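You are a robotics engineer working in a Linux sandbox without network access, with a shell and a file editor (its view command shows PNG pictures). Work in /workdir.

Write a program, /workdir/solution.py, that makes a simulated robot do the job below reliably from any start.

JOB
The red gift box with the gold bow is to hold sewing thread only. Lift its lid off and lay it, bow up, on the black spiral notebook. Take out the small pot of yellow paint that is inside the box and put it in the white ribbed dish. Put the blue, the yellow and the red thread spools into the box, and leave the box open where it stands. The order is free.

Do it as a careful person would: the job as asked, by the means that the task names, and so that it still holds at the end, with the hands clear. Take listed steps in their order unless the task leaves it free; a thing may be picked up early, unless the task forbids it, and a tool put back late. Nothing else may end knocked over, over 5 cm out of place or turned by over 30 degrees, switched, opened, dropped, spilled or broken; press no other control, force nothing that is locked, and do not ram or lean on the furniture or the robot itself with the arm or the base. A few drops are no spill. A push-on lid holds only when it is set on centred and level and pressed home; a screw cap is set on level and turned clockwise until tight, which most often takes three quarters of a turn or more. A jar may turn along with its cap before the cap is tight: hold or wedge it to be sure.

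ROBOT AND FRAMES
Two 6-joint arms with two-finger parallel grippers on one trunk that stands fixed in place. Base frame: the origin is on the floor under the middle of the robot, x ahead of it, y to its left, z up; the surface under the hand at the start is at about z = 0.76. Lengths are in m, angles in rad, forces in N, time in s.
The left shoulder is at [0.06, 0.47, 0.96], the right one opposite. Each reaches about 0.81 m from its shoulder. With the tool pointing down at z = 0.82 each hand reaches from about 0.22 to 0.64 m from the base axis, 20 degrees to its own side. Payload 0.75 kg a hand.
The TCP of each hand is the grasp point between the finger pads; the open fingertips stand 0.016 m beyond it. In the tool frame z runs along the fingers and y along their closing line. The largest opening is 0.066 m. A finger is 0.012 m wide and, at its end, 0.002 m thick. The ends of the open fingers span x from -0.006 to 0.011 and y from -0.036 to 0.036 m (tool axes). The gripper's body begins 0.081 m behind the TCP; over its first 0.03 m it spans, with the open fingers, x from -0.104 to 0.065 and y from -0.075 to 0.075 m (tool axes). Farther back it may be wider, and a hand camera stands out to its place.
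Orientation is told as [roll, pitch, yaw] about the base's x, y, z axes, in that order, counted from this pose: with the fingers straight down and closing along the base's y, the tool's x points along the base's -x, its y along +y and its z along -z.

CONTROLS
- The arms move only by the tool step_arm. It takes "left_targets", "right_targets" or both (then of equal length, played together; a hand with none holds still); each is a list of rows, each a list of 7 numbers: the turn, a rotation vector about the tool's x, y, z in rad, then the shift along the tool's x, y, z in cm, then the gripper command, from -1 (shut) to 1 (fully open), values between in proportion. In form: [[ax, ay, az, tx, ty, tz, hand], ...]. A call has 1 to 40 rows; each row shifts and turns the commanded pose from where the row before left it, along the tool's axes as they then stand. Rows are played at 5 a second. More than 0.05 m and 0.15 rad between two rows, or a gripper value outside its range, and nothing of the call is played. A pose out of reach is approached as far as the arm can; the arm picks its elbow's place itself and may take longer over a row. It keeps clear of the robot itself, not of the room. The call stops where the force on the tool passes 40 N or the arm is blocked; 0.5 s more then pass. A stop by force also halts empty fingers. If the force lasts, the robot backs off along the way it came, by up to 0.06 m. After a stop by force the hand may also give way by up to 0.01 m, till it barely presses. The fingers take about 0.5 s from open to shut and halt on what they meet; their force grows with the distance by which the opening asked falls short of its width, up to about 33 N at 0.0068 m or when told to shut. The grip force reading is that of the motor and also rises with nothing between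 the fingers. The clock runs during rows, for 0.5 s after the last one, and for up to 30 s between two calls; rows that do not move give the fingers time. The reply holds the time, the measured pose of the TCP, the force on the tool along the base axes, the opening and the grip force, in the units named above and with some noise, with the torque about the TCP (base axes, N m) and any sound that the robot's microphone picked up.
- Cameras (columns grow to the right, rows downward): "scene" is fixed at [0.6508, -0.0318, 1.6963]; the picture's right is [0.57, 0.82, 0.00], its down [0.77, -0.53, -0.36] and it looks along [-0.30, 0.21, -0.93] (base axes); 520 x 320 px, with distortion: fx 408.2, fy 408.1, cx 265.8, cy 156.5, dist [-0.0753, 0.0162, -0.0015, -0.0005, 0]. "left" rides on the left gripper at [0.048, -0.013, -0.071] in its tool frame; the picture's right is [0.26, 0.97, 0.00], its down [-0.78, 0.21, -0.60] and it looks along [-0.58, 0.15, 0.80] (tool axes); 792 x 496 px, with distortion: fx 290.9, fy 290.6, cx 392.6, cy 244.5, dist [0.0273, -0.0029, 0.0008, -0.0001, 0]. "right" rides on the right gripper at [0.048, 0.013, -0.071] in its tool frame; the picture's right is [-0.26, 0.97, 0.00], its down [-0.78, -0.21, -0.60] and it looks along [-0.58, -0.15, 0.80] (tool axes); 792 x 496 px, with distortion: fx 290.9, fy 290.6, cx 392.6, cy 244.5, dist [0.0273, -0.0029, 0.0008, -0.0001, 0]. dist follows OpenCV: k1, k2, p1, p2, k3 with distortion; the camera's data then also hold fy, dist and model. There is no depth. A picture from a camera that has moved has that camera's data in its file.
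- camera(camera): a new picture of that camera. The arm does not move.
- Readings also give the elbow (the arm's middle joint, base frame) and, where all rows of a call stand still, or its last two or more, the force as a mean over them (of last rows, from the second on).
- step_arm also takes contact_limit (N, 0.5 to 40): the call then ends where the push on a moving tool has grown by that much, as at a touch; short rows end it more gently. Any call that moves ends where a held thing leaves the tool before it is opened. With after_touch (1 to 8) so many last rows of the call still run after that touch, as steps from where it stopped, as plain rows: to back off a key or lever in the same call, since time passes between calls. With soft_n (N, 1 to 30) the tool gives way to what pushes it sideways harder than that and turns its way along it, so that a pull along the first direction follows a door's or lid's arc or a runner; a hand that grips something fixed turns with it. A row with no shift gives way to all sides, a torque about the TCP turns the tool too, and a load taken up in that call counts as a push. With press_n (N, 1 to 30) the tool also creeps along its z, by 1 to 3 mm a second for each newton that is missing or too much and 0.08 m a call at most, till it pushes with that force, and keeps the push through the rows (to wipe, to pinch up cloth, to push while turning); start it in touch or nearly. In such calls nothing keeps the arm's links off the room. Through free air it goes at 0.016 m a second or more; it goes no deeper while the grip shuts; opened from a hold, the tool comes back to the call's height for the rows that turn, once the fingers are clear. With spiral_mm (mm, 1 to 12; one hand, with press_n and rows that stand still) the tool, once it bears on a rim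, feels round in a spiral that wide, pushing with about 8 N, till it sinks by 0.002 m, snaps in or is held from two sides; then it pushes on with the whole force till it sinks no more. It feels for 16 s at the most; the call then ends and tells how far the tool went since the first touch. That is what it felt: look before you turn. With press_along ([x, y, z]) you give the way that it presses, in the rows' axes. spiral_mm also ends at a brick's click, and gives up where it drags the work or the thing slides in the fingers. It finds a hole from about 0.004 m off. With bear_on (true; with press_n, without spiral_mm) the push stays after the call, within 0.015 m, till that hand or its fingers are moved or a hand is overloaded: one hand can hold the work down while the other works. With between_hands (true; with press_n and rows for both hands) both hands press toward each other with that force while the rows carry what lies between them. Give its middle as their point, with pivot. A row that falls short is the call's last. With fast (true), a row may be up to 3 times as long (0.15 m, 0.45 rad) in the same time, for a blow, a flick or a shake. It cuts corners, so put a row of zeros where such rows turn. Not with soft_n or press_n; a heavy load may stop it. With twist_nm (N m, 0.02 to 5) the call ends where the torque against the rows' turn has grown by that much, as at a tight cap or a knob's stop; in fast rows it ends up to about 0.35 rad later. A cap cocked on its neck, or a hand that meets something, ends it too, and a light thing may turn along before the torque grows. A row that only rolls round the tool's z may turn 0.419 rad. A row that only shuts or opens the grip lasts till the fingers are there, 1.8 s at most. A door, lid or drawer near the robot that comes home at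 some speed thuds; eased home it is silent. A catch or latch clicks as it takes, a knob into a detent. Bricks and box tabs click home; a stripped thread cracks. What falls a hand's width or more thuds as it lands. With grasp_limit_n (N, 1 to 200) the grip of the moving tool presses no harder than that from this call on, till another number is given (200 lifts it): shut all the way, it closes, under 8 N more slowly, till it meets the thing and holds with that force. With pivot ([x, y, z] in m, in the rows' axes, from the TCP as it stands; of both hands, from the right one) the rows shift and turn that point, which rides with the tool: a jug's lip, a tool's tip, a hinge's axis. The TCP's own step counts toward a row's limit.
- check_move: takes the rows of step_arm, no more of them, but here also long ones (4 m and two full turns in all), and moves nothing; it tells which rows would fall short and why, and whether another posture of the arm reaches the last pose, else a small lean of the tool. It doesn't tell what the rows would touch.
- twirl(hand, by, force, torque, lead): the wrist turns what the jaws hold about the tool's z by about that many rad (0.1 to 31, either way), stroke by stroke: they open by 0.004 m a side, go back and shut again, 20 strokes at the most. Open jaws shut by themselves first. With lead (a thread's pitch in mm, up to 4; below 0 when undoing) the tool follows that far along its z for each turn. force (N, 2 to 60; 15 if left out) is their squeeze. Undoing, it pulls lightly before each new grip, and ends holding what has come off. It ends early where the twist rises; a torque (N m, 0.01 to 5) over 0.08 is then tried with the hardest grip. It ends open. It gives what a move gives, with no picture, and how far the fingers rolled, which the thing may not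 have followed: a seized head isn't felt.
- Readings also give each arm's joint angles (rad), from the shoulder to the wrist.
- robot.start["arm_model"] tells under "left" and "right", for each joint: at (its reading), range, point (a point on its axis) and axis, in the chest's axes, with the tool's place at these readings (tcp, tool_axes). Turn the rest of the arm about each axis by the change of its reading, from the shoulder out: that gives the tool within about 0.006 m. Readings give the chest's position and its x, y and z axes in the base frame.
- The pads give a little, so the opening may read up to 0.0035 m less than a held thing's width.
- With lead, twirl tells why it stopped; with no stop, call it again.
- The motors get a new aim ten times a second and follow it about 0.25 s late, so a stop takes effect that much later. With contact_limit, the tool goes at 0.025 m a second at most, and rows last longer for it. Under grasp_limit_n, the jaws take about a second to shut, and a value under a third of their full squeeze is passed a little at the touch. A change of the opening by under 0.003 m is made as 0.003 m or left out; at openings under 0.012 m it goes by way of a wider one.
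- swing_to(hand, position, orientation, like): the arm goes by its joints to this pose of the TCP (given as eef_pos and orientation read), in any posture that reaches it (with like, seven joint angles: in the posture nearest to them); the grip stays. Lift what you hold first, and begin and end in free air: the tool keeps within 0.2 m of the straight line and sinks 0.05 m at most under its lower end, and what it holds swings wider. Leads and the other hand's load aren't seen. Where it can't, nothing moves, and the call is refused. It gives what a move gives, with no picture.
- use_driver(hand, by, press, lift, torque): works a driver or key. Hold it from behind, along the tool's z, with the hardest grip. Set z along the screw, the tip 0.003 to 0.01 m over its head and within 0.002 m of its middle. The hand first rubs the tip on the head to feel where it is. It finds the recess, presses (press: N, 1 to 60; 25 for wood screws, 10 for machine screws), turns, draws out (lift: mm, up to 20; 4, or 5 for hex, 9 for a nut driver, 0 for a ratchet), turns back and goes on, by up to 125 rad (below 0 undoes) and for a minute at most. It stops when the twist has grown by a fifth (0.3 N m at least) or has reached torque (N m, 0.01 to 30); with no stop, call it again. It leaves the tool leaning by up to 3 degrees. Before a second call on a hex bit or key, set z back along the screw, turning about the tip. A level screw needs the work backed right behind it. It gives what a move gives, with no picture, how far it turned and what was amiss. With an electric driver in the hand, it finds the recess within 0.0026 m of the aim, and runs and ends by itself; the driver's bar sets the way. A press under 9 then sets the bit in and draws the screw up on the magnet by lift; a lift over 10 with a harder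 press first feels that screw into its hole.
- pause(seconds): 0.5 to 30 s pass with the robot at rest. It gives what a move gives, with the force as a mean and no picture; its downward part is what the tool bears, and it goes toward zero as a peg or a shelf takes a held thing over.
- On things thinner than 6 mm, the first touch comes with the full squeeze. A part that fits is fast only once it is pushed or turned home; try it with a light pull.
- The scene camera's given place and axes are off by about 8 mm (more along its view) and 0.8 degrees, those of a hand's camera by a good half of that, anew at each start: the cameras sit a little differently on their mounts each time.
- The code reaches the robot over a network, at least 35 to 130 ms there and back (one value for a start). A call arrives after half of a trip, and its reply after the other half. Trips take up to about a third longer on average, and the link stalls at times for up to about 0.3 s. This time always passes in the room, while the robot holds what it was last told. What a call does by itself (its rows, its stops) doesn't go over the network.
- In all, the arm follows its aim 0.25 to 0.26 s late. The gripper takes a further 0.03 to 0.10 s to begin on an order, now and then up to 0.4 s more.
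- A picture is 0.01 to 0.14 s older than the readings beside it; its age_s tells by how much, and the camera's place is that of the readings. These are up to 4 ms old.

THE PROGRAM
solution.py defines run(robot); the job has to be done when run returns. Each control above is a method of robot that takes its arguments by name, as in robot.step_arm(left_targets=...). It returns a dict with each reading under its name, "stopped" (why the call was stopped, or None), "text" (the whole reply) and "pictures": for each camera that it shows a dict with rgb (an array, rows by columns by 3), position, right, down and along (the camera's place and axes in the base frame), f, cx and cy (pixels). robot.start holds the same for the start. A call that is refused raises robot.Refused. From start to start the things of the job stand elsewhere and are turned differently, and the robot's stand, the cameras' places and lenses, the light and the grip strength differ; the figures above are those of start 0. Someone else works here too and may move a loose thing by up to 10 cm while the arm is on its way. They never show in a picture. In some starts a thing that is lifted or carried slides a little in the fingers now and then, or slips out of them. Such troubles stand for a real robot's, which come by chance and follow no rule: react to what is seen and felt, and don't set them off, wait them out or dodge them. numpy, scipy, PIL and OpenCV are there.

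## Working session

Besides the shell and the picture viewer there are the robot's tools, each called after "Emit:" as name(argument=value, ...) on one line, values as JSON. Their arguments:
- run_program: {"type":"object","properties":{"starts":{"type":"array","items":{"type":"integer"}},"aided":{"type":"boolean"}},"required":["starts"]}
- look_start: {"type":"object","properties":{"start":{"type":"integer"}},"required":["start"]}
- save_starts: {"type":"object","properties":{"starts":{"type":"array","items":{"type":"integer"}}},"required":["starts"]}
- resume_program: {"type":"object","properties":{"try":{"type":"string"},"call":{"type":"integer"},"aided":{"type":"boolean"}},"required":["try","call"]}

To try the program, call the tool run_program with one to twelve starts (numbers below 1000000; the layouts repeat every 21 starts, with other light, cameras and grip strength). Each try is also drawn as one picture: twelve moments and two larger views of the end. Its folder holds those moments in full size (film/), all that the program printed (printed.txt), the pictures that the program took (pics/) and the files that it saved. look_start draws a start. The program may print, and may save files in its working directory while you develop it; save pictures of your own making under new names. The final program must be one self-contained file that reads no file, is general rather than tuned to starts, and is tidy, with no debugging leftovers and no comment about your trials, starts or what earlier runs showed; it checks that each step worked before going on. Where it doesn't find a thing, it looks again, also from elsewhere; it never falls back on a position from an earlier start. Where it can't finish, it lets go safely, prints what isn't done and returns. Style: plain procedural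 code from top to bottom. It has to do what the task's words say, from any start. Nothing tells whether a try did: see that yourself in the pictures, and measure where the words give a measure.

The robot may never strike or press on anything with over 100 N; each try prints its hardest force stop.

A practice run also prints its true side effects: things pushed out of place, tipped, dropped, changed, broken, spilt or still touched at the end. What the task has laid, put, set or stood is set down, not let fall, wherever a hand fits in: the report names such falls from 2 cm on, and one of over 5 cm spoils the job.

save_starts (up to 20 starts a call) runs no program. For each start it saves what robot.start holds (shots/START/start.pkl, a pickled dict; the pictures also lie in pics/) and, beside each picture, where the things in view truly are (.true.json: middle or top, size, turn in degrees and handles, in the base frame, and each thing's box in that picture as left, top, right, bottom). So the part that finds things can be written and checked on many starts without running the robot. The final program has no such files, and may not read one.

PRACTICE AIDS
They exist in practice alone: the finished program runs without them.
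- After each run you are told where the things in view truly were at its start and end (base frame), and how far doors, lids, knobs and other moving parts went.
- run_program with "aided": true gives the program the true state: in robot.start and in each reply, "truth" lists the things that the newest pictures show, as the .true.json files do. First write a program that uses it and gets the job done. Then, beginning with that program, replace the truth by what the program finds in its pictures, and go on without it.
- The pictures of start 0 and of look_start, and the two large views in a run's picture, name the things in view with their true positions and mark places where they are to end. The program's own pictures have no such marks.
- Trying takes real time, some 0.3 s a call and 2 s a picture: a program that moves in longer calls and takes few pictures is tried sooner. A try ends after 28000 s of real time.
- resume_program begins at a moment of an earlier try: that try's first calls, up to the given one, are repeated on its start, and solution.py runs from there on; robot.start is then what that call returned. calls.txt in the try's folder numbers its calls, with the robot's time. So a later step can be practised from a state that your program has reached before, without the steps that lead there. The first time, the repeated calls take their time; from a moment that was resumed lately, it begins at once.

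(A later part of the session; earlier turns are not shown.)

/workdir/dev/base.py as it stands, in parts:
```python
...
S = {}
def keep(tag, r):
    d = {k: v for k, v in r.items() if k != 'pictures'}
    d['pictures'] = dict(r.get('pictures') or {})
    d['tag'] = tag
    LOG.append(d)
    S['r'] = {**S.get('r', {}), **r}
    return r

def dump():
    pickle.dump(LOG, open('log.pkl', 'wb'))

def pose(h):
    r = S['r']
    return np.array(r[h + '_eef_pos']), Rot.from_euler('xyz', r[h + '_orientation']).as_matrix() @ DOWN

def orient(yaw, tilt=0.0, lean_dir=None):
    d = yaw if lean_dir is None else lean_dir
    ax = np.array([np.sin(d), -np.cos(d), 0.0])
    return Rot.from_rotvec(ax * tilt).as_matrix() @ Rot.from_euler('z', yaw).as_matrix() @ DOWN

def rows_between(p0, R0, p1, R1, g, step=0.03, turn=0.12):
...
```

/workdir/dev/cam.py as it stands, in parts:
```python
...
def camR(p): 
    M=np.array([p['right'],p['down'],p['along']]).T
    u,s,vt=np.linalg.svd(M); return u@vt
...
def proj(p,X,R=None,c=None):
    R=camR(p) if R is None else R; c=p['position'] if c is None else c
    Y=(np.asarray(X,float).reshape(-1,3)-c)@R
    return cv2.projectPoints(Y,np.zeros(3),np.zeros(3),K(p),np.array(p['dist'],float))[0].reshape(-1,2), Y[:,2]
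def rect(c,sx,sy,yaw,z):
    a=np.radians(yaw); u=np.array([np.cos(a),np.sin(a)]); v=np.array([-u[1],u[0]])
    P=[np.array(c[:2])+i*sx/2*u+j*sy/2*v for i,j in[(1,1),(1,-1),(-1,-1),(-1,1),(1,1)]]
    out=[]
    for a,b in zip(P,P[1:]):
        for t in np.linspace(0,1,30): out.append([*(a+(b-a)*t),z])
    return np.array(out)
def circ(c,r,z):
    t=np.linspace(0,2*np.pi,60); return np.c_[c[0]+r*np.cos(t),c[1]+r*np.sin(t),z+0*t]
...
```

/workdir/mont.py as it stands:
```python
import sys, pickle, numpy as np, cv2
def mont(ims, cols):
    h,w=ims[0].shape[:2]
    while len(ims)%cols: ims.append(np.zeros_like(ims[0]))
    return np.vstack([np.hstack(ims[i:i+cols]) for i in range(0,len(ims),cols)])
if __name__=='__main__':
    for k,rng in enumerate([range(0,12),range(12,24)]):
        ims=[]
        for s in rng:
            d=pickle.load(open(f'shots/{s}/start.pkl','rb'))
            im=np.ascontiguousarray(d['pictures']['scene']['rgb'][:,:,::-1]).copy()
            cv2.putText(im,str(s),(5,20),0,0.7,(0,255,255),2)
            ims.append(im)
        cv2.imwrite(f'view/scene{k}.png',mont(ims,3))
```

View /workdir/view/a.png

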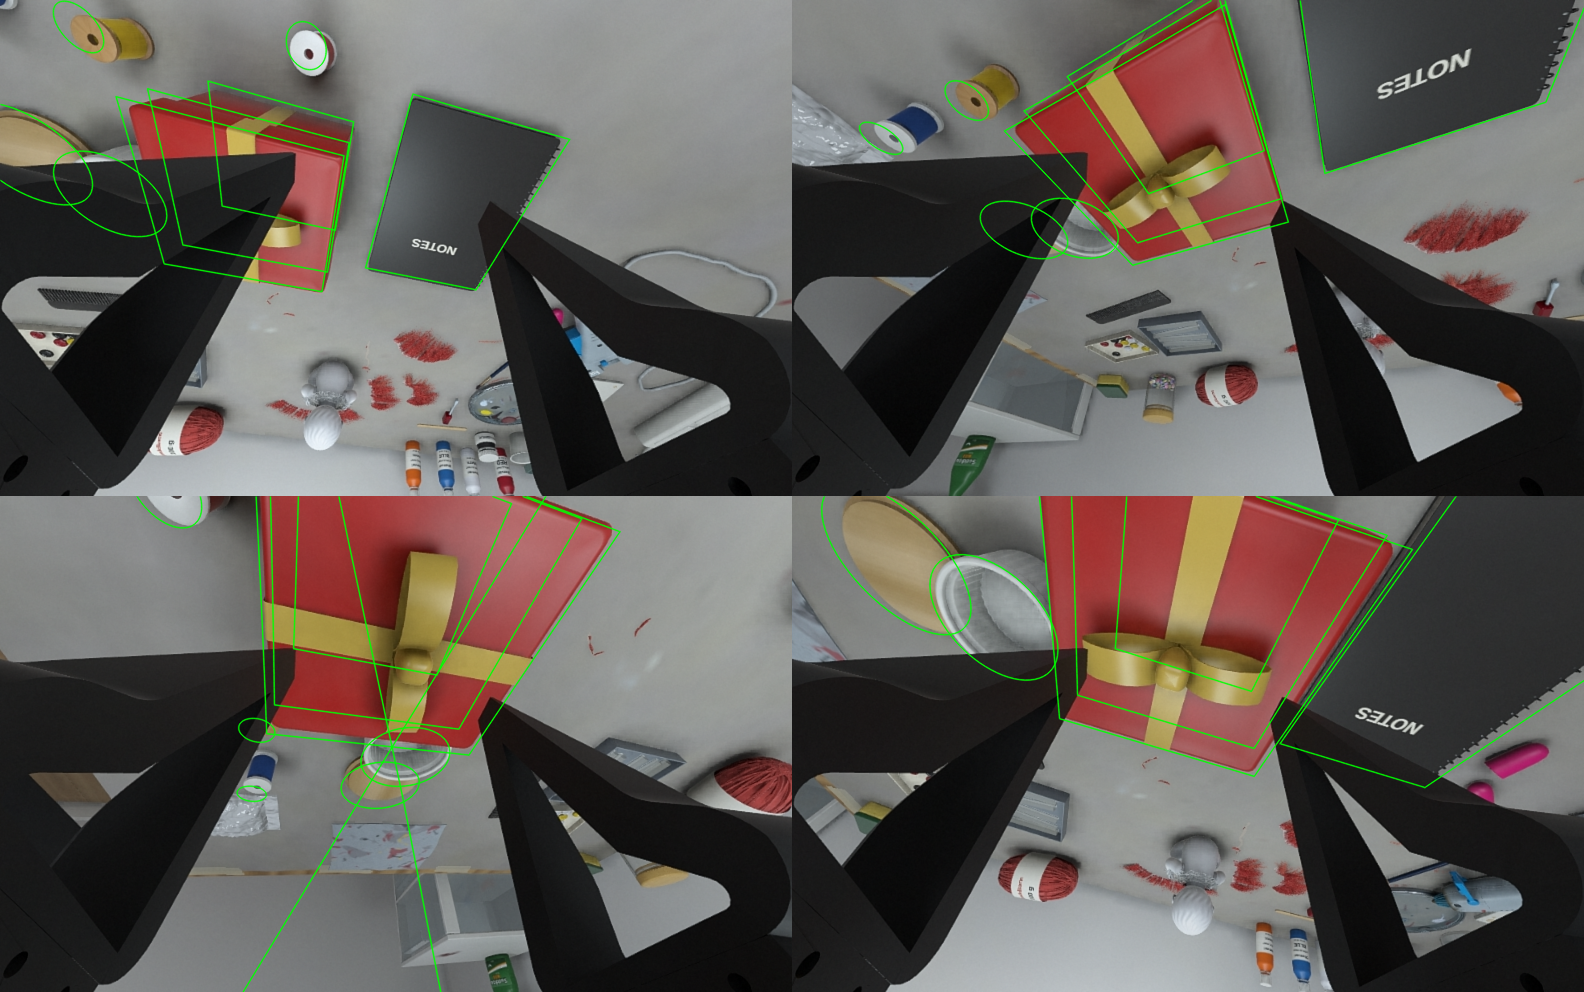

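```bash
cd /workdir; cat > dev/bbfit.py <<'E'
import sys; sys.path.insert(0,'dev'); sys.path.insert(0,'.')
from cam import *
import json
from scipy.optimize import least_squares
def pts(t):
    c=t['centre']
    if t['name']=='thread spool': return np.vstack([circ(c,.014,.76),circ(c,.014,.803)])
    if t['name']=='bead dish': return np.vstack([circ(c,.040,.76),circ(c,.0445,.806)])
    if t['name']=='display base': return np.vstack([circ(c,.051,.76),circ(c,.049,.772)])
    if t['name']=='sketchbook': return np.vstack([rect(c,.155,.21,t['yaw'],.76),rect(c,.155,.21,t['yaw'],.772)])
for s in range(0,40):
    d=pickle.load(open(f'shots/{s}/start.pkl','rb'))
    out=f'{s:2d}'
    for h in ['left','right']:
        p=d['pictures'][h]
        T=[t for t in json.load(open(f'shots/{s}/pics/000_{h}.true.json'))['things'] if 'centre' in t and pts(t) is not None]
        R0=camR(p); c0=p['position']
        def f(x):
            R=Rot.from_rotvec(x[:3]).as_matrix()@R0; c=c0+x[3:]
            r=[]
            for t in T:
                uv,z=proj(p,pts(t),R,c)
                b=np.r_[uv.min(0),uv.max(0)]
                m=np.array([t['box'][0]>1,t['box'][1]>1,t['box'][2]<790,t['box'][3]<494])
                r+=list((b-np.array(t['box']))[m])
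            return np.r_[r,x[3:]/0.015]
        x=np.zeros(6)
        for sc in (10,3,1):
            x=least_squares(f,x,loss='cauchy',f_scale=sc,x_scale=[.01]*3+[.003]*3).x
        r=f(x)[:-3]
        tcp=np.array(d[h+'_eef_pos']); tcp2=c0+x[3:]+Rot.from_rotvec(x[:3]).apply(tcp-c0)
        out+=f' | {h[0]} n={np.sum(abs(r)<1.5):2d}/{len(r):2d} rot={np.round(np.degrees(x[:3]),1)!s:18} cam={np.round(x[3:]*1e3)!s:16} tcp={np.round((tcp2-tcp)*1e3)!s:16}'
    print(out)
E
python3 dev/bbfit.py
```

```text
Traceback (most recent call last):
  File "/workdir/dev/bbfit.py", line 29, in <module>
    x=least_squares(f,x,loss='cauchy',f_scale=sc,x_scale=[.01]*3+[.003]*3).x
      ~~~~~~~~~~~~~^^^^^^^^^^^^^^^^^^^^^^^^^^^^^^^^^^^^^^^^^^^^^^^^^^^^^^^
  File "/workdir/dev/bbfit.py", line 24, in f
    m=np.array([t['box'][0]>1,t['box'][1]>1,t['box'][2]<790,t['box'][3]<494])
                ~^^^^^^^
KeyError: 'box'
```

```bash
cd /workdir; sed -i "s/if 'centre' in t and pts/if 'box' in t and 'centre' in t and pts/" dev/bbfit.py; python3 dev/bbfit.py
```

```text
 0 | l n=15/19 rot=[-1.3  0.1 -1.1]   cam=[-6.  5.  0.]    tcp=[-6.  3.  0.]    | r n=20/23 rot=[-1.1 -2.4  2.3]   cam=[ 0.  1. -9.]    tcp=[ 4.  2. -7.]   
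 1 | l n=10/13 rot=[-0.8 -1.9 -0.9]   cam=[ -6. -10.   4.] tcp=[ -4. -12.   5.] | r n=22/22 rot=[ 2.6  1.2 -2.5]   cam=[-4.  3. -1.]    tcp=[-6.  4. -3.]   
 2 | l n=12/16 rot=[-3.8  2.1 -5.9]   cam=[-8. -1.  4.]    tcp=[-10. -11.   2.] | r n=21/22 rot=[-0.9  2.1 -6.3]   cam=[ 2. 12.  2.]    tcp=[-3.  6.  1.]   
 3 | l n=19/22 rot=[1.2 0.7 9.1]      cam=[ -7. -10.  13.] tcp=[-10.  -1.  13.] | r n=16/19 rot=[-1.1 -1.3  0.4]   cam=[-12.  11.   7.] tcp=[-10.  10.   8.]
 4 | l n=15/16 rot=[ 0.3  0.9 -3.6]   cam=[-5.  3. 11.]    tcp=[-5.  1. 11.]    | r n=19/22 rot=[1.7 0.6 1. ]      cam=[-3. -3. -7.]    tcp=[-3.  0. -7.]   
 5 | l n=14/16 rot=[0.8 0.9 2.1]      cam=[-4. -4. 11.]    tcp=[-6. -1. 11.]    | r n=14/18 rot=[-4.4 -0.3  2. ]   cam=[ 7. 10. -2.]    tcp=[ 8.  7. -1.]   
 6 | l n=16/23 rot=[-0.5 -1.8 -1. ]   cam=[-13.  -7.   4.] tcp=[-11.  -9.   5.] | r n=17/22 rot=[-3.2 -4.2 -2.6]   cam=[ -6.  13. -10.] tcp=[-1.  7. -6.]   
 7 | l n=16/20 rot=[-0.9 -3.4 -3.5]   cam=[-3. -7. -0.]    tcp=[  2. -11.   2.] | r n=19/23 rot=[-1.9  0.8  0.4]   cam=[-2. -3. -4.]    tcp=[-3. -5. -4.]   
 8 | l n=15/20 rot=[-0.8 -0.5 -2. ]   cam=[-4.  6. -8.]    tcp=[-3.  3. -8.]    | r n=20/24 rot=[ 1.8 -3.7 -0.2]   cam=[-15.   6.   3.] tcp=[-11.   8.   6.]
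 9 | l n=15/23 rot=[-3.   1.4  0.9]   cam=[-7.  4.  2.]    tcp=[-9.  1.  0.]    | r n=20/23 rot=[-0.9 -2.1  1.3]   cam=[-11.   2.  -3.] tcp=[-8.  2. -1.]   
10 | l n=13/18 rot=[ 1.6 -0.8 -2.1]   cam=[-0. -1.  7.]    tcp=[ 1. -1.  8.]    | r n=22/24 rot=[ 0.1 -3.3  3.6]   cam=[-1. -2.  2.]    tcp=[4. 1. 5.]      
11 | l n=11/12 rot=[-1.1  1.5  0.2]   cam=[-10.  -0.  -3.] tcp=[-12.  -1.  -4.] | r n=17/18 rot=[-1.6 -0.7  1. ]   cam=[-1. 13. -6.]    tcp=[-0. 12. -6.]   
12 | l n=14/19 rot=[-0.7  1.7  1.5]   cam=[ 0. -5. -2.]    tcp=[-2. -5. -4.]    | r n=19/23 rot=[-1.2 -1.9 -3.3]   cam=[ 2.  4. -4.]    tcp=[ 3. -1. -2.]   
13 | l n=14/20 rot=[-2.   0.5 -0.3]   cam=[ 3.  1. -2.]    tcp=[ 2. -1. -3.]    | r n=20/23 rot=[-0.1 -1.2 -0.9]   cam=[ 3. -1. -9.]    tcp=[ 4. -2. -7.]   
14 | l n=15/19 rot=[ 1.7  0.5 -0.7]   cam=[-0.  1. -1.]    tcp=[-1.  2. -1.]    | r n=18/22 rot=[-0.6  1.7  2.7]   cam=[ 1. -5.  7.]    tcp=[-1. -3.  6.]   
15 | l n=14/16 rot=[ 0.9 -5.   1.1]   cam=[-9. -9.  3.]    tcp=[-4. -7.  8.]    | r n=21/22 rot=[ 2.3  1.5 -0.6]   cam=[-14.   9.   9.] tcp=[-16.  11.   7.]
16 | l n=15/16 rot=[-0.8  2.1 -1. ]   cam=[-4. -2. 11.]    tcp=[-6. -4.  9.]    | r n=18/21 rot=[ 0.1 -1.1  2.5]   cam=[ 2. -1.  0.]    tcp=[4. 2. 1.]      
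17 | l n= 5/ 8 rot=[ 5.4  1.3 -1.9]   cam=[  3. -13.  18.] tcp=[ 2. -8. 18.]    | r n=19/22 rot=[3.2 0.8 4.4]      cam=[-11.   4.  -1.] tcp=[-11.  12.  -2.]
18 | l n=11/12 rot=[1.2 1.8 1.5]      cam=[ 2. -1.  8.]    tcp=[-1.  2.  7.]    | r n=20/23 rot=[-3.8 -2.9  3.4]   cam=[-6.  5. -2.]    tcp=[-1.  4.  2.]   
19 | l n=17/22 rot=[-1.3  3.5  5.7]   cam=[-5.  3. -3.]    tcp=[-11.   6.  -6.] | r n=15/18 rot=[-1.2 -4.6 -1.6]   cam=[-5.  9. -1.]    tcp=[1. 6. 3.]      
20 | l n=20/24 rot=[ 2.2 -2.2 -1.8]   cam=[-9. -3.  2.]    tcp=[-6. -2.  4.]    | r n=20/23 rot=[-1.2 -0.9 -2.3]   cam=[ 1.  3. -8.]    tcp=[ 2. -0. -7.]   
21 | l n=14/19 rot=[-1.7  0.8 -0.9]   cam=[-5.  2.  4.]    tcp=[-6. -1.  3.]    | r n=18/23 rot=[-1.5 -2.   2.5]   cam=[-9. -1.  1.]    tcp=[-6. -1.  3.]   
22 | l n=14/15 rot=[-1.7 -0.2 -0.7]   cam=[-11. -13.  18.] tcp=[-11. -16.  18.] | r n=21/22 rot=[ 2.1  0.4 -3.2]   cam=[-8. -1.  4.]    tcp=[-9. -1.  3.]   
23 | l n=12/16 rot=[-3.7  2.8 -6.5]   cam=[-2. -2. 12.]    tcp=[ -5. -12.   9.] | r n=18/22 rot=[-0.4  0.9 -6.2]   cam=[-2.  8. -1.]    tcp=[-5.  2. -1.]   
24 | l n=16/16 rot=[ 1.  -0.3  9.1]   cam=[ -9. -10.   9.] tcp=[-11.  -2.  10.] | r n=13/15 rot=[-1.  -0.4 -0.1]   cam=[2. 5. 1.]       tcp=[3. 4. 2.]      
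25 | l n=17/20 rot=[-0.4  1.1 -3.4]   cam=[-2.  7.  9.]    tcp=[-2.  4.  8.]    | r n=19/22 rot=[1.7 0.7 1.5]      cam=[-4.  1.  2.]    tcp=[-5.  5.  1.]   
26 | l n= 8/10 rot=[1.4 0.8 2.9]      cam=[ 2. -9.  6.]    tcp=[ 0. -5.  6.]    | r n=15/21 rot=[-5.7  0.4  2.5]   cam=[ 5. 20.  2.]    tcp=[ 6. 15.  3.]   
27 | l n=17/20 rot=[-0.3 -1.  -1.1]   cam=[-14.  -3.  10.] tcp=[-12.  -4.  11.] | r n=18/22 rot=[-2.7 -3.5 -2.8]   cam=[ 5.  5. -7.]    tcp=[ 9. -1. -3.]   
28 | l n=15/21 rot=[-0.2 -3.8 -3.4]   cam=[-11.  -4.   1.] tcp=[-5. -7.  4.]    | r n=20/23 rot=[-1.1 -0.6  0.1]   cam=[7. 1. 1.]       tcp=[ 8. -0.  2.]   
29 | l n=14/16 rot=[-1.  -0.6 -2.7]   cam=[-5. -2.  8.]    tcp=[-4. -6.  8.]    | r n=18/23 rot=[ 2.6 -1.8  0.3]   cam=[-6. -5.  9.]    tcp=[-4. -2. 10.]   
30 | l n=11/19 rot=[-3.9  0.1  0.4]   cam=[-10.   5.   3.] tcp=[-10.   0.   2.] | r n=21/23 rot=[-1.1 -1.7  0.8]   cam=[ 2.  6. -9.]    tcp=[ 4.  5. -7.]   
31 | l n=14/16 rot=[ 1.3 -0.8 -1.8]   cam=[-1.  0.  4.]    tcp=[0. 0. 5.]       | r n=20/23 rot=[-0.6 -3.1  3.8]   cam=[  5.  -1. -10.] tcp=[ 9.  1. -7.]   
32 | l n=11/14 rot=[-1.2  0.2  0.2]   cam=[-8. -6.  6.]    tcp=[-8. -7.  6.]    | r n=17/22 rot=[-2.8 -1.5  1.5]   cam=[ 0. 13. -3.]    tcp=[ 3. 11. -1.]   
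33 | l n= 8/16 rot=[-2.8  1.9  5.1]   cam=[-10.   7.  28.] tcp=[-13.   8.  25.] | r n=20/23 rot=[-0.8 -1.5 -3.2]   cam=[ 5.  2. -7.]    tcp=[ 6. -1. -6.]   
34 | l n=16/20 rot=[-2.   0.4 -0.6]   cam=[-7. -4. -2.]    tcp=[-7. -7. -3.]    | r n=18/23 rot=[ 0.2 -1.2 -0.5]   cam=[-6.  0. -2.]    tcp=[-4. -0. -1.]   
35 | l n=15/15 rot=[ 1.8  1.3 -0.3]   cam=[1. 5. 0.]       tcp=[-1.  7. -0.]    | r n=20/23 rot=[-1.1  2.4  3.2]   cam=[  3. -10.   1.] tcp=[ 1. -9. -0.]   
36 | l n=16/23 rot=[ 2.  -5.2  1. ]   cam=[-12.  -9. -10.] tcp=[-6. -5. -5.]    | r n=20/22 rot=[ 2.9  2.  -0.8]   cam=[-2.  5.  3.]    tcp=[-5.  8.  1.]   
37 | l n= 2/ 2 rot=[-2.3 -4.3  2.7]   cam=[ 0. -0.  0.]    tcp=[ 5. -1.  3.]    | r n=18/22 rot=[-0.6 -0.7  2. ]   cam=[-4. -1.  2.]    tcp=[-3.  0.  2.]   
38 | l n= 8/ 9 rot=[ 3.7 -1.7 -2.6]   cam=[-7. -6. -3.]    tcp=[-5. -4. -1.]    | r n=17/22 rot=[4.  0.5 4.3]      cam=[-6.  4.  3.]    tcp=[-6. 13.  1.]   
39 | l n=12/21 rot=[-0.   0.6  0.8]   cam=[-9.  2.  7.]    tcp=[-10.   2.   6.] | r n=20/23 rot=[-2.8 -2.5  3.3]   cam=[ 2.  2. -4.]    tcp=[ 6.  1. -2.]   
```

```bash
cd /workdir; cat >> dev/base.py <<'E'

CMD = {}
GRIP = {'left': 1.0, 'right': 1.0}
def begin(robot):
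    S['robot'] = robot
    keep('start', robot.start)
    for h in ('left', 'right'):
        CMD[h] = pose(h)

def send(h, p, R, step=0.03, turn=0.12, tag='move', **kw):
    rows = rows_between(*CMD[h], p, R, GRIP[h], step, turn)
    r = S['robot'].step_arm(**{h + '_targets': rows}, **kw)
    r = dict(r); r['cmd'] = (h, p.copy(), R.copy())
    keep(tag, r)
    CMD[h] = (p, R)
    if r['stopped']:
        print('STOP', r['stopped'])
    return r

def goto(h, p, R, n=3, step=0.03, tol=0.002):
    p = np.array(p, float)
    send(h, p, R, step)
    for i in range(n):
        q, Q = pose(h)
        if np.linalg.norm(q - p) < tol:
            break
        send(h, CMD[h][0] + p - q, R @ Q.T @ CMD[h][1], tag='fix')
    q, Q = pose(h)
    return q - p

def grip(h, g, **kw):
    GRIP[h] = g
    r = keep('grip', S['robot'].step_arm(**{h + '_targets': [[0, 0, 0, 0, 0, 0, g]] * 3}, **kw))
    return r

def shot(c):
    return keep('cam', S['robot'].camera(camera=c))

def show(tag, h='left'):
    r = S['r']
    print(tag, r['time'], r[h+'_eef_pos'], r[h+'_orientation'], r[h+'_ft_force'], r[h+'_width'], r[h+'_grasp_force'], r['stopped'])
E
cat dev/base.py > solution.py; cat >> solution.py <<'E'

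def tr(r, names):
    for t in r['truth']:
        if any(n in t['name'] for n in names): print('   ', t)

def run(robot):
    begin(robot)
    R = orient(-np.pi/2, 0.15)
    print(goto('left', (0.503,0.10,0.95), R))
    print(goto('left', (0.503,0.10,0.91), R)); shot('left')
    grip('left', 0.3)
    print(goto('left', (0.503,0.10,0.882), R, step=0.01)); shot('left'); show('at')
    grip('left', -1); show('grip'); tr(shot('left'), ['lid'])
    print(goto('left', (0.503,0.10,0.94), R, step=0.01)); show('lift'); tr(shot('left'), ['lid']); shot('right'); shot('scene')
    print(goto('left', (0.503,0.29,0.94), R, step=0.02)); show('over'); tr(shot('left'), ['lid']); 
    print(goto('left', (0.503,0.29,0.85), R, step=0.01)); show('over'); tr(shot('left'), ['lid']); 
    for i in range(8):
        send('left', CMD['left'][0] - [0,0,0.005], CMD['left'][1]); show('down')
    tr(shot('left'), ['lid'])
    grip('left', 0.3); show('open')
    goto('left', (0.503,0.29,0.95), R, n=0); tr(shot('left'), ['lid'])
    grip('left', 1)
    tr(shot('scene'), [''])
    for p, R in [((0.49,0.11,0.95), orient(-0.7,0.1)), ((0.51,0.09,0.90), orient(-0.7,0.1)), ((0.50,0.10,0.90), orient(0,0.1,-0.7))]:
        goto('left', p, R); r = shot('left')
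    tr(r, [''])
    dump()
E
```

```text
(no output)
```

Emit:
run_program(starts=[0], aided=true)

```text
start 0: the program ran to its end; ended at 40 s after 46 calls; force stops 0; side effects: none; picture: runs/004_start0/film.png
truly, at the start (base frame, m): box lid middle [0.5, 0.1, 0.857], turned -90.0 degrees; sketchbook middle [0.5, 0.29, 0.766], turned -90.0 degrees; bead dish top [0.55, -0.04, 0.768], turned -90.0 degrees; thread spool middle [0.403, -0.119, 0.781], turned 126.0 degrees; thread spool middle [0.412, -0.024, 0.781], turned 156.0 degrees; thread spool middle [0.381, 0.127, 0.781], turned -35.0 degrees; spare gift box middle [0.5, 0.1, 0.808], turned -90.0 degrees; moss bag middle [0.339, -0.25, 0.77]; bead dish middle [0.55, -0.04, 0.783], turned -90.0 degrees; silicone finger cap middle [0.548, 0.408, 0.767], turned 161.0 degrees; display base middle [0.55, -0.135, 0.766], turned -90.0 degrees; silicone finger cap middle [0.6, 0.423, 0.767], turned -137.0 degrees
truly, at the end (base frame, m): box lid middle [0.507, 0.288, 0.799], turned -93.0 degrees; sketchbook middle [0.5, 0.29, 0.766], turned -90.0 degrees; yellow paint pot middle [0.499, 0.102, 0.785], turned -93.0 degrees; bead dish top [0.55, -0.04, 0.768], turned -90.0 degrees; thread spool middle [0.403, -0.119, 0.781], turned 126.0 degrees; spare box top [0.5, 0.102, 0.764], turned -93.0 degrees; thread spool middle [0.412, -0.024, 0.781], turned 156.0 degrees; thread spool middle [0.381, 0.127, 0.781], turned -35.0 degrees; yellow paint pot lid middle [0.499, 0.102, 0.805], turned -93.0 degrees; spare gift box middle [0.5, 0.102, 0.808], turned -93.0 degrees; bead dish middle [0.55, -0.04, 0.783], turned -90.0 degrees; glue trimming middle [0.702, 0.088, 0.761],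 its own corners [[0.688, 0.101, 0.761], [0.703, 0.082, 0.761], [0.714, 0.08, 0.761], [0.715, 0.087, 0.761]], 100% lying open; glue trimming middle [0.732, 0.114, 0.761], its own corners [[0.729, 0.118, 0.761], [0.729, 0.11, 0.761], [0.735, 0.106, 0.761], [0.735, 0.121, 0.761]], 100% lying open; display base middle [0.55, -0.135, 0.766], turned -90.0 degrees; moss bag middle [0.339, -0.25, 0.77]; silicone finger cap middle [0.548, 0.408, 0.767], turned 161.0 degrees
truly, parts that move: doll head turns from 0 (shut) to 90 (open) degrees: 0 at the start, 0 to 0 on the way, 0 at the end; glue gun trigger turns from 0 (shut) to 17 (open) degrees: -0 at the start, -0 to -0 on the way, -0 at the end
 0, 'foot_top_z': [0.773, 0.825]}
    {'name': 'sketchbook', 'centre': [0.5, 0.29, 0.766], 'size': [0.155, 0.21, 0.013], 'yaw': -90.0, 'tilt': 0, 'foot_top_z': [0.76, 0.773]}
    {'name': 'yellow paint pot', 'centre': [0.499, 0.102, 0.785], 'size': [0.044, 0.044, 0.042], 'yaw': -93.0, 'tilt': 0, 'foot_top_z': [0.764, 0.806]}
    {'name': 'bead dish', 'top': [0.55, -0.04, 0.768], 'size': [0.058, 0.058], 'yaw': -90.0}
    {'name': 'thread spool', 'centre': [0.403, -0.119, 0.781], 'size': [0.028, 0.028, 0.043], 'yaw': 126.0, 'tilt': 0, 'foot_top_z': [0.76, 0.803]}
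    {'name': 'spare box', 'top': [0.5, 0.102, 0.764], 'size': [0.124, 0.124], 'yaw': -93.0}
    {'name': 'thread spool', 'centre': [0.412, -0.024, 0.781], 'size': [0.028, 0.028, 0.043], 'yaw': 156.0, 'tilt': 0, 'foot_top_z': [0.76, 0.803]}
    {'name': 'thread spool', 'centre': [0.381, 0.127, 0.781], 'size': [0.028, 0.028, 0.043], 'yaw': -35.0, 'tilt': 0, 'foot_top_z': [0.76, 0.803]}
    {'name': 'yellow paint pot lid', 'centre': [0.499, 0.102, 0.805], 'size': [0.041, 0.041, 0.009], 'yaw': -93.0, 'tilt': 0, 'foot_top_z': [0.8, 0.809]}
    {'name': 'spare gift box', 'centre': [0.5, 0.102, 0.808], 'size': [0.131, 0.131, 0.097], 'yaw': -93.0, 'tilt': 0, 'foot_top_z': [0.76, 0.857]}
    {'name': 'bead dish', 'centre': [0.55, -0.04, 0.783], 'size': [0.09, 0.088, 0.046], 'yaw': -90.0, 'tilt': 0, 'foot_top_z': [0.76, 0.806]}
    {'name': 'glue trimming', 'centre': [0.702, 0.088, 0.761], 'corners': [[0.718, 0.084, 0.761], [0.688, 0.101, 0.761], [0.685, 0.098, 0.761], [0.714, 0.08, 0.761]], 'top_z': 0.761, 'own_corners': [[0.688, 0.101, 0.761], [0.703, 0.082, 0.761], [0.714, 0.08, 0.761], [0.715, 0.087, 0.761]], 'lies_open': 1.0}
    {'name': 'glue trimming', 'centre': [0.732, 0.114, 0.761], 'corners': [[0.735, 0.106, 0.761], [0.735, 0.121, 0.761], [0.732, 0.123, 0.761], [0.732, 0.104, 0.761]], 'top_z': 0.761, 'own_corners': [[0.729, 0.118, 0.761], [0.729, 0.11, 0.761], [0.735, 0.106, 0.761], [0.735, 0.121, 0.761]], 'lies_open': 1.0}
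    {'name': 'display base', 'centre': [0.55, -0.135, 0.766], 'size': [0.102, 0.102, 0.012], 'yaw': -90.0, 'tilt': 0, 'foot_top_z': [0.76, 0.772]}
    {'name': 'moss bag', 'centre': [0.339, -0.25, 0.77], 'corners': [[0.392, -0.296, 0.761], [0.393, -0.207, 0.767], [0.286, -0.21, 0.769], [0.29, -0.295, 0.769]], 'top_z': 0.784}
    {'name': 'silicone finger cap', 'centre': [0.548, 0.408, 0.767], 'size': [0.037, 0.021, 0.018], 'yaw': 161.0, 'tilt': 10, 'foot_top_z': [0.755, 0.779]}
```

```bash
cd /workdir; head -26 runs/004_start0/printed.txt | cut -c1-170; python3 - <<'E'
import pickle,cv2
from mont import mont
L=pickle.load(open('runs/004_start0/log.pkl','rb'))
ims=[d['pictures']['left']['rgb'][:,:,::-1] for d in L if d['tag']=='cam' and 'left' in d['pictures']]
print(len(ims))
cv2.imwrite('view/a.png',mont([ims[i] for i in (1,3,6,8,9,10)],2))
E
```

```text
[0.001  0.     0.0003]
[ 0.0011  0.     -0.0005]
[ 0.0002 -0.0003  0.0015]
at 8.4 [0.5032, 0.0997, 0.8835] [0.002, -0.152, -1.573] [8.7, -5.3, 5.5] 0.043 0.0 None
grip 9.8 [0.5032, 0.0995, 0.8807] [0.002, -0.156, -1.569] [14.2, -10.4, 7.6] 0.0162 32.7 None
    {'name': 'box lid', 'centre': [0.504, 0.1, 0.856], 'size': [0.139, 0.139, 0.052], 'yaw': -92.0, 'tilt': 0, 'foot_top_z': [0.83, 0.883]}
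[ 0.0007  0.0005 -0.0052]
lift 14.1 [0.5037, 0.1005, 0.9348] [-0.005, -0.143, -1.567] [6.9, -4.2, -6.4] 0.0158 32.8 None
    {'name': 'box lid', 'centre': [0.503, 0.101, 0.911], 'size': [0.139, 0.139, 0.052], 'yaw': -94.0, 'tilt': 2, 'foot_top_z': [0.882, 0.939]}
[ 0.0004  0.0003 -0.0003]
over 17.6 [0.5034, 0.2903, 0.9397] [-0.002, -0.152, -1.571] [15.6, -5.7, -2.9] 0.0157 33.3 None
    {'name': 'box lid', 'centre': [0.503, 0.29, 0.916], 'size': [0.139, 0.139, 0.052], 'yaw': -94.0, 'tilt': 2, 'foot_top_z': [0.887, 0.944]}
[ 0.0007  0.0001 -0.0008]
over 21.1 [0.5037, 0.2901, 0.8492] [0.005, -0.152, -1.573] [5.2, -1.0, 5.9] 0.0157 33.1 None
    {'name': 'box lid', 'centre': [0.504, 0.29, 0.825], 'size': [0.139, 0.139, 0.052], 'yaw': -94.0, 'tilt': 1, 'foot_top_z': [0.797, 0.853]}
down 21.9 [0.5029, 0.2903, 0.844] [0.003, -0.15, -1.574] [2.0, -0.3, 5.2] 0.0157 33.5 None
down 22.7 [0.5034, 0.2903, 0.8391] [0.005, -0.15, -1.574] [4.2, -1.2, 5.9] 0.0157 33.5 None
down 23.4 [0.5035, 0.2902, 0.8341] [0.005, -0.152, -1.573] [5.4, -2.0, 4.9] 0.0157 33.4 None
down 24.2 [0.5036, 0.2898, 0.8294] [0.005, -0.152, -1.573] [5.1, -1.2, 5.2] 0.0157 32.7 None
down 24.9 [0.5033, 0.2897, 0.8251] [0.007, -0.152, -1.573] [4.9, -1.7, 5.8] 0.0157 32.8 None
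down 25.7 [0.5043, 0.2889, 0.8238] [0.012, -0.154, -1.572] [2.9, -0.5, 10.2] 0.0157 32.9 None
down 26.4 [0.5051, 0.2884, 0.8227] [0.016, -0.156, -1.575] [2.8, 1.6, 16.8] 0.0157 33.4 None
down 27.2 [0.5064, 0.2876, 0.8225] [0.022, -0.159, -1.573] [1.6, 0.9, 21.7] 0.0157 33.2 None
    {'name': 'box lid', 'centre': [0.507, 0.288, 0.799], 'size': [0.139, 0.139, 0.052], 'yaw': -93.0, 'tilt': 0, 'foot_top_z': [0.773, 0.825]}
open 29.4 [0.5071, 0.2874, 0.8229] [0.028, -0.161, -1.572] [9.3, -4.1, 0.7] 0.0427 0.0 None
    {'name': 'box lid', 'centre': [0.507, 0.288, 0.799], 'size': [0.139, 0.139, 0.052], 'yaw': -93.0, 'tilt': 0, 'foot_top_z': [0.773, 0.825]}
11
```

View /workdir/view/a.png

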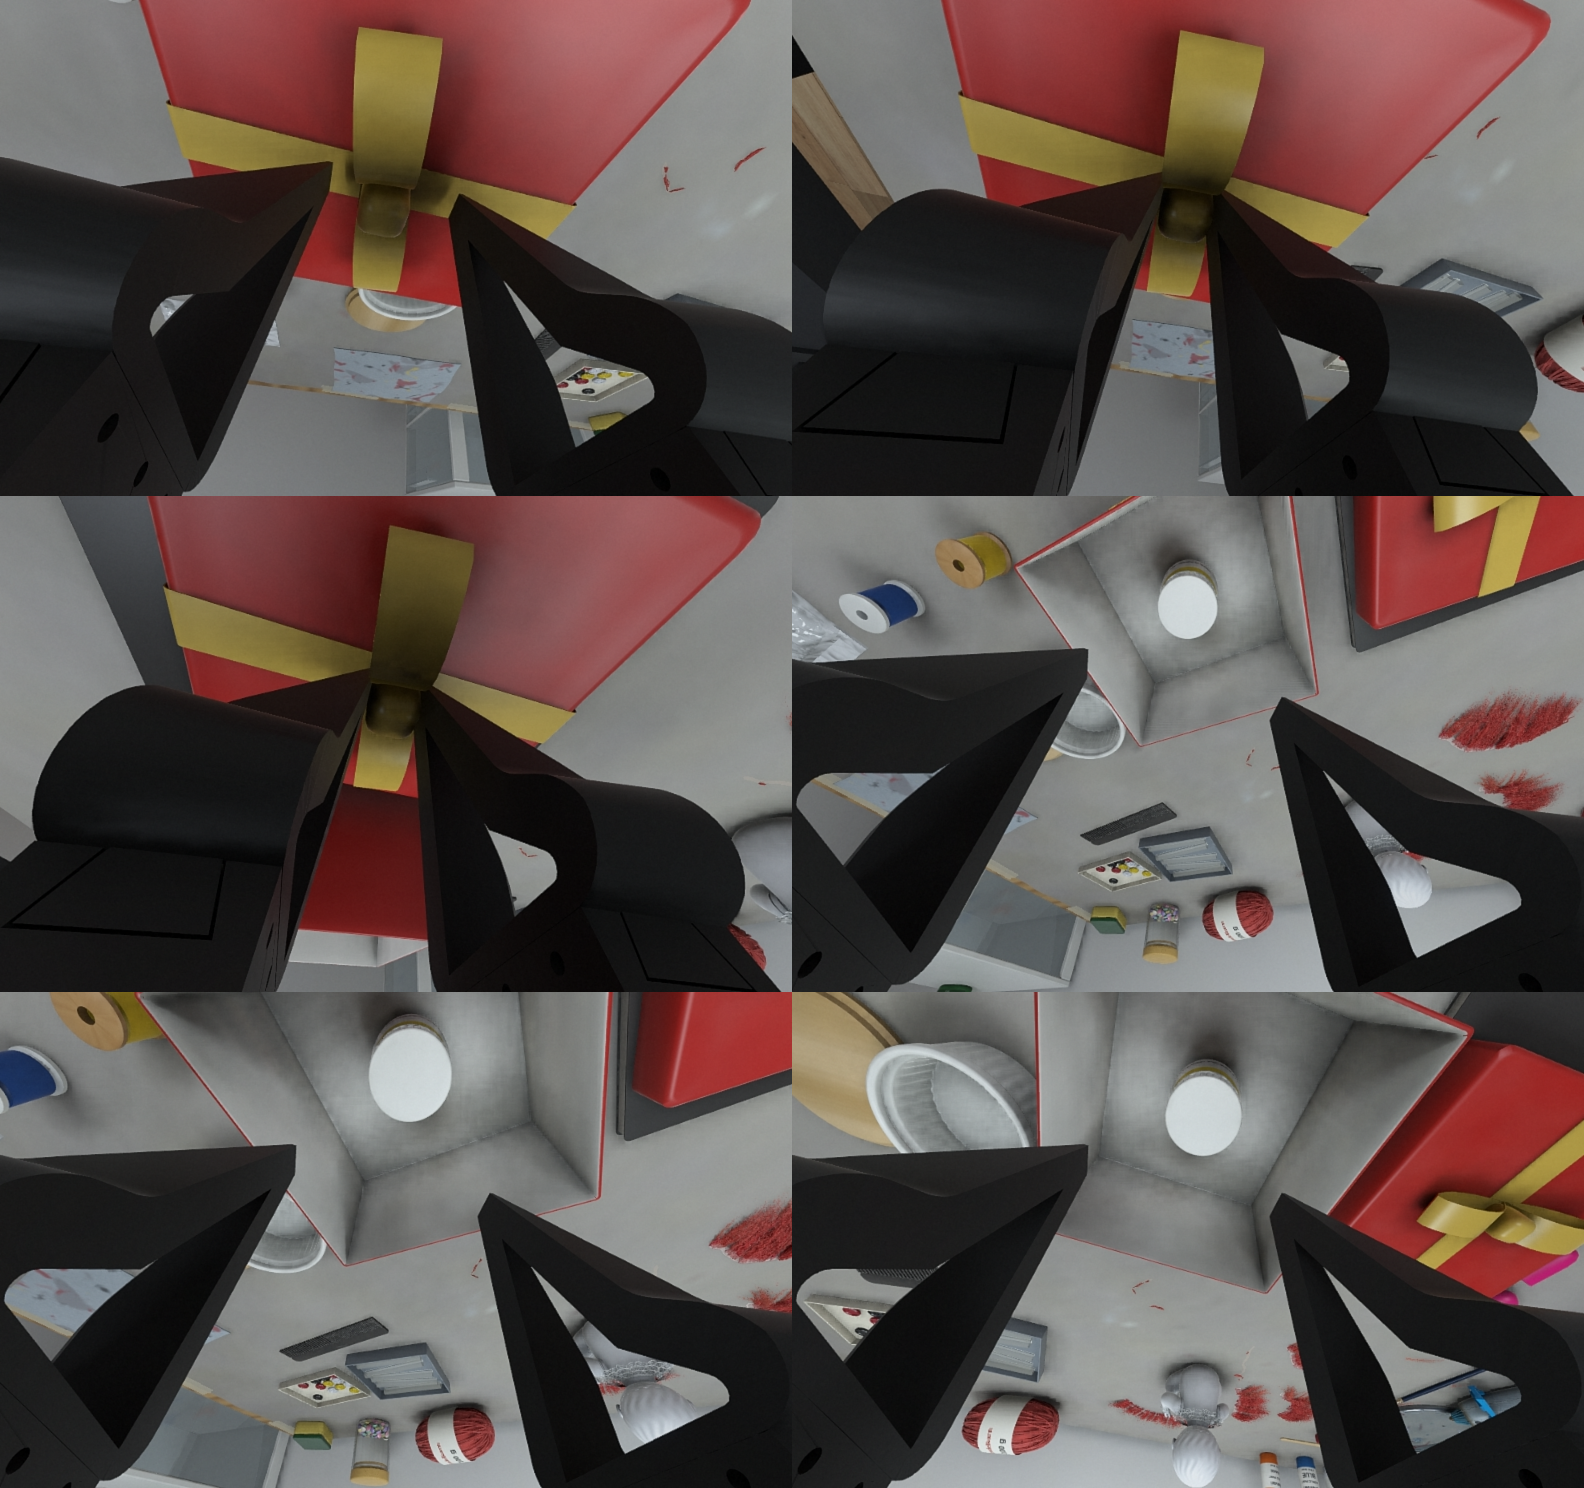

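```bash
cd /workdir; cat dev/base.py > solution.py; cat >> solution.py <<'E'

def run(robot):
    begin(robot)
    goto('left', (0.33,0.20,1.0), orient(0), n=0)
    goto('right', (0.33,-0.15,1.04), orient(np.pi/2, 0.6), n=0)
    print(goto('right', (0.33,-0.03,0.97), orient(np.pi/2, np.pi/2)))
    for yaw in (0, -np.pi/2, np.pi/2, -np.pi/4):
        print(goto('left', (0.33,0.15,0.90), orient(yaw)))
        shot('right')
    goto('left', (0.33,0.15,0.90), orient(np.pi/2))
    grip('left', -1); shot('right')
    goto('left', (0.33,0.15,0.90), orient(0.0))
    for g in (-1,-0.6,-0.2,0.2,0.6,1):
        grip('left', g); show(g); shot('left')
    dump()
E
```

```text
(no output)
```

Emit:
run_program(starts=[0])

```text
start 0: the program ran to its end; ended at 42 s after 39 calls; force stops 0; side effects: none; picture: runs/005_start0/film.png
truly, at the start (base frame, m): box lid middle [0.5, 0.1, 0.857], turned -90.0 degrees; sketchbook middle [0.5, 0.29, 0.766], turned -90.0 degrees; bead dish top [0.55, -0.04, 0.768], turned -90.0 degrees; thread spool middle [0.403, -0.119, 0.781], turned 126.0 degrees; thread spool middle [0.412, -0.024, 0.781], turned 156.0 degrees; thread spool middle [0.381, 0.127, 0.781], turned -35.0 degrees; spare gift box middle [0.5, 0.1, 0.808], turned -90.0 degrees; moss bag middle [0.339, -0.25, 0.77]; bead dish middle [0.55, -0.04, 0.783], turned -90.0 degrees; silicone finger cap middle [0.548, 0.408, 0.767], turned 161.0 degrees; display base middle [0.55, -0.135, 0.766], turned -90.0 degrees; silicone finger cap middle [0.6, 0.423, 0.767], turned -137.0 degrees
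truly, at the end (base frame, m): box lid middle [0.5, 0.1, 0.857], turned -90.0 degrees; sketchbook middle [0.5, 0.29, 0.766], turned -90.0 degrees; bead dish top [0.55, -0.04, 0.768], turned -90.0 degrees; thread spool middle [0.403, -0.119, 0.781], turned 126.0 degrees; thread spool middle [0.412, -0.024, 0.781], turned 156.0 degrees; thread spool middle [0.381, 0.127, 0.781], turned -35.0 degrees; spare gift box middle [0.5, 0.1, 0.808], turned -90.0 degrees; bead dish middle [0.55, -0.04, 0.783], turned -90.0 degrees; moss bag middle [0.339, -0.25, 0.77]; display base middle [0.55, -0.135, 0.766], turned -90.0 degrees; silicone finger cap middle [0.548, 0.408, 0.767], turned 161.0 degrees; silicone finger cap middle [0.6, 0.423, 0.767], turned -137.0 degrees
[0.0008 0.0009 0.0012]
[ 0.0008 -0.0004 -0.0008]
[-0.0008  0.0003 -0.0017]
[-0.0006 -0.0002 -0.0011]
[-0.0043 -0.0037 -0.0009]
-1 32.9 [0.3436, 0.1513, 0.8977] [-0.076, -0.059, 2.318] [6.4, -6.7, 3.2] 0.0 25.8 None
-0.6 35.2 [0.3431, 0.151, 0.8978] [-0.074, -0.06, 2.318] [-3.4, 3.7, 0.3] 0.013 0.0 None
-0.2 37.0 [0.343, 0.1506, 0.8979] [-0.072, -0.06, 2.318] [-4.2, 4.2, -1.2] 0.026 0.0 None
0.2 38.8 [0.3429, 0.1502, 0.8981] [-0.068, -0.059, 2.317] [-4.0, 4.2, -1.0] 0.04 0.0 None
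0.6 40.2 [0.3432, 0.1505, 0.8983] [-0.07, -0.06, 2.318] [-3.7, 6.5, -1.2] 0.053 0.1 None
1 42.1 [0.343, 0.1501, 0.8984] [-0.068, -0.06, 2.318] [-3.4, 4.2, -0.4] 0.066 0.1 None
```

```bash
cd /workdir; python3 - <<'E'
import pickle,cv2
from mont import mont
L=pickle.load(open('runs/005_start0/log.pkl','rb'))
ims=[]
for i,d in enumerate(L):
    if d['tag']=='cam' and 'right' in d['pictures']:
        print(L[i-1]['left_eef_pos'],L[i-1]['left_orientation'],L[i-1]['left_joint angles'], L[i-1]['left_width'])
        im=d['pictures']['right']['rgb'][::-1,::-1,::-1]
        ims.append((255*(im/255.)**0.6).astype('uint8'))
    elif d['tag']!='cam' and len(d['text'].split('time:')[0])>2: print(i,d['text'].split('time:')[0])
cv2.imwrite('view/a.png',mont(ims[:4],2))
for d in L:
    if d['tag']=='move': print([l for l in d['text'].split('\n') if not l.startswith(('left_','right_','chest','time'))])
E
```

```text
[0.3308, 0.1496, 0.8992] [0.001, -0.002, 0.003] [0.871, 0.311, 0.0, 1.703, -0.003, 1.129, 0.874] 0.066
[0.3292, 0.1503, 0.8983] [-0.007, 0.003, -1.578] [0.869, 0.312, 0.0, 1.705, 0.002, 1.133, -0.71] 0.066
[0.3294, 0.1498, 0.8989] [-0.004, -0.005, 2.351] [0.873, 0.311, 0.0, 1.703, -0.003, 1.131, -3.058] 0.066
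[0.3257, 0.1463, 0.8991] [-0.028, -0.002, 2.316] [0.897, 0.311, 0.0, 1.703, -0.031, 1.131, -3.058] 0.066
[0.3217, 0.1427, 0.899] [-0.051, 0.0, 2.285] [0.92, 0.311, 0.0, 1.703, -0.056, 1.129, -3.056] 0.0
["left joints allow a turn about the tool's z of: [3.84, -2.269]"]
["right joints allow a turn about the tool's z of: [4.189, -1.92]"]
["right joints allow a turn about the tool's z of: [5.585, -0.349]"]
["left joints allow a turn about the tool's z of: [3.84, -2.094]"]
["left joints allow a turn about the tool's z of: [2.269, -3.665]"]
['left hand out of reach, approached as far as the arm can: row 21 (row 21: joint 6 at its end (1 is at the shoulder); short by 0.001 m and 0.087 rad)', "left joints allow a turn about the tool's z of: [0.0, -6.109]"]
['left hand out of reach, approached as far as the arm can: row 1 (row 1: joint 6 at its end (1 is at the shoulder); short by 0.002 m and 0.105 rad)', "left joints allow a turn about the tool's z of: [0.0, -6.109]"]
['left hand out of reach, approached as far as the arm can: row 1 (row 1: joint 6 at its end (1 is at the shoulder); short by 0.0 m and 0.105 rad)', "left joints allow a turn about the tool's z of: [0.0, -6.109]"]
["left joints allow a turn about the tool's z of: [0.524, -5.411]"]
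```

View /workdir/view/a.png

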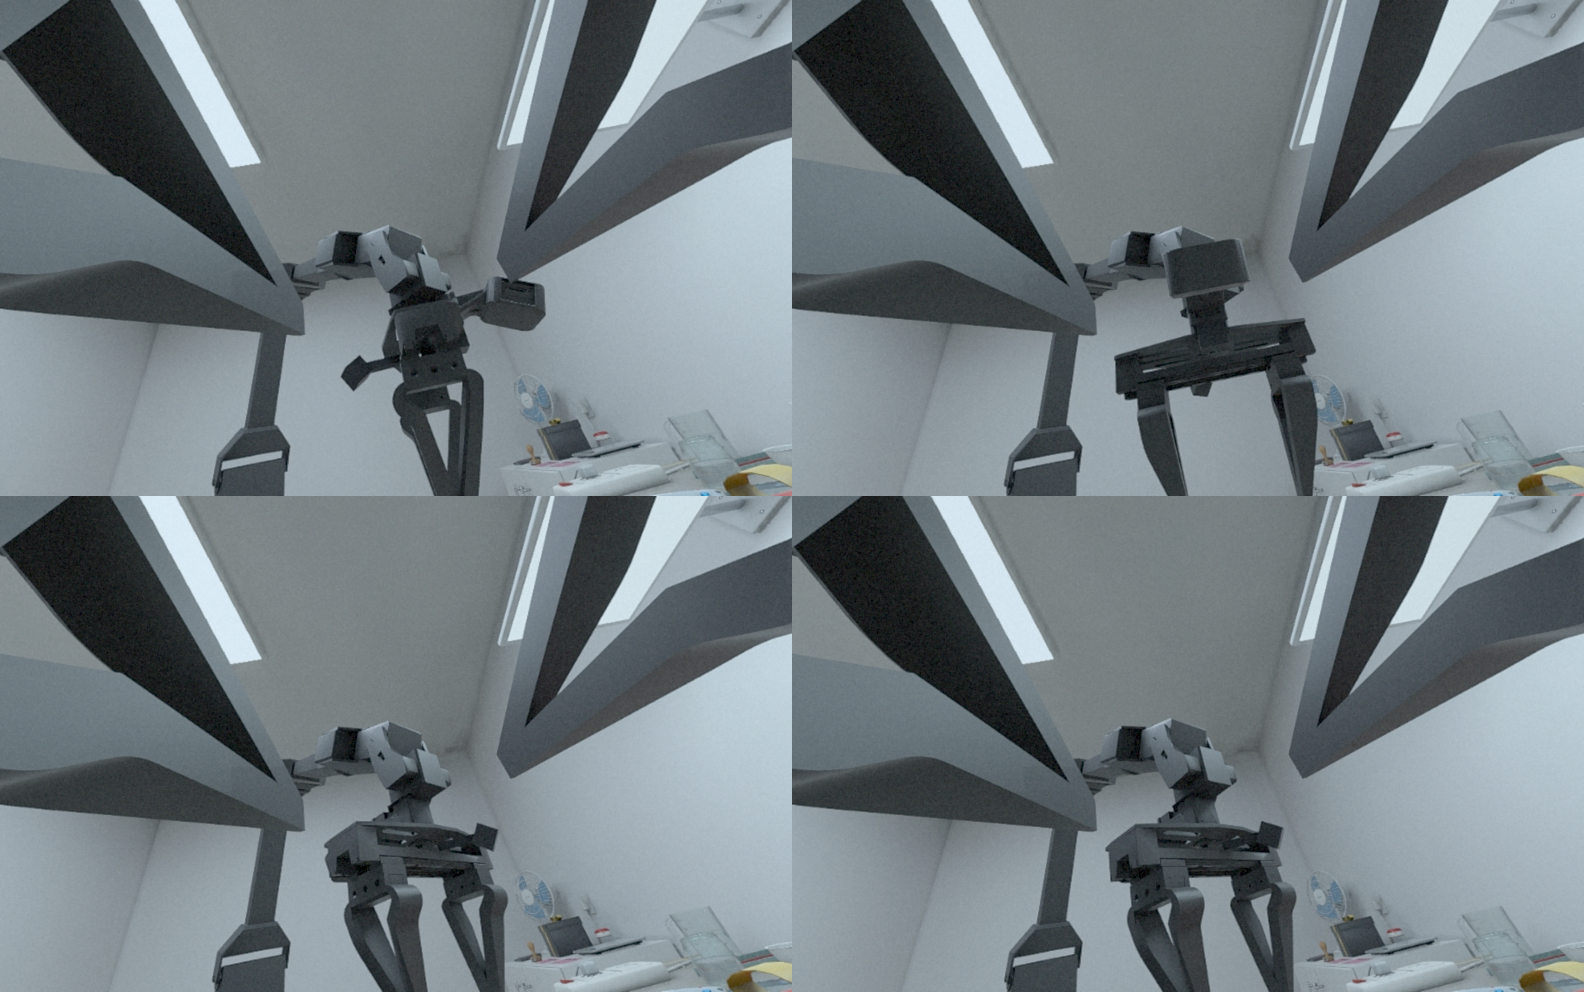

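```bash
cd /workdir; cat dev/base.py > solution.py; cat >> solution.py <<'E'

def run(robot):
    begin(robot)
    goto('left', (0.33,0.20,1.0), orient(0), n=0)
    goto('right', (0.33,-0.15,1.04), orient(np.pi/2, 0.6), n=0)
    print(goto('right', (0.33,-0.02,0.88), orient(np.pi/2, 1.15)))
    for yaw in (-np.pi/2, -np.pi/4, 0, np.pi/4, np.pi/2):
        print(goto('left', (0.33,0.15,0.89), orient(yaw)))
        shot('right')
    grip('left', -1); shot('right')
    goto('left', (0.33,0.15,0.89), orient(0.0)); shot('right')
    dump()
E
```

```text
(no output)
```

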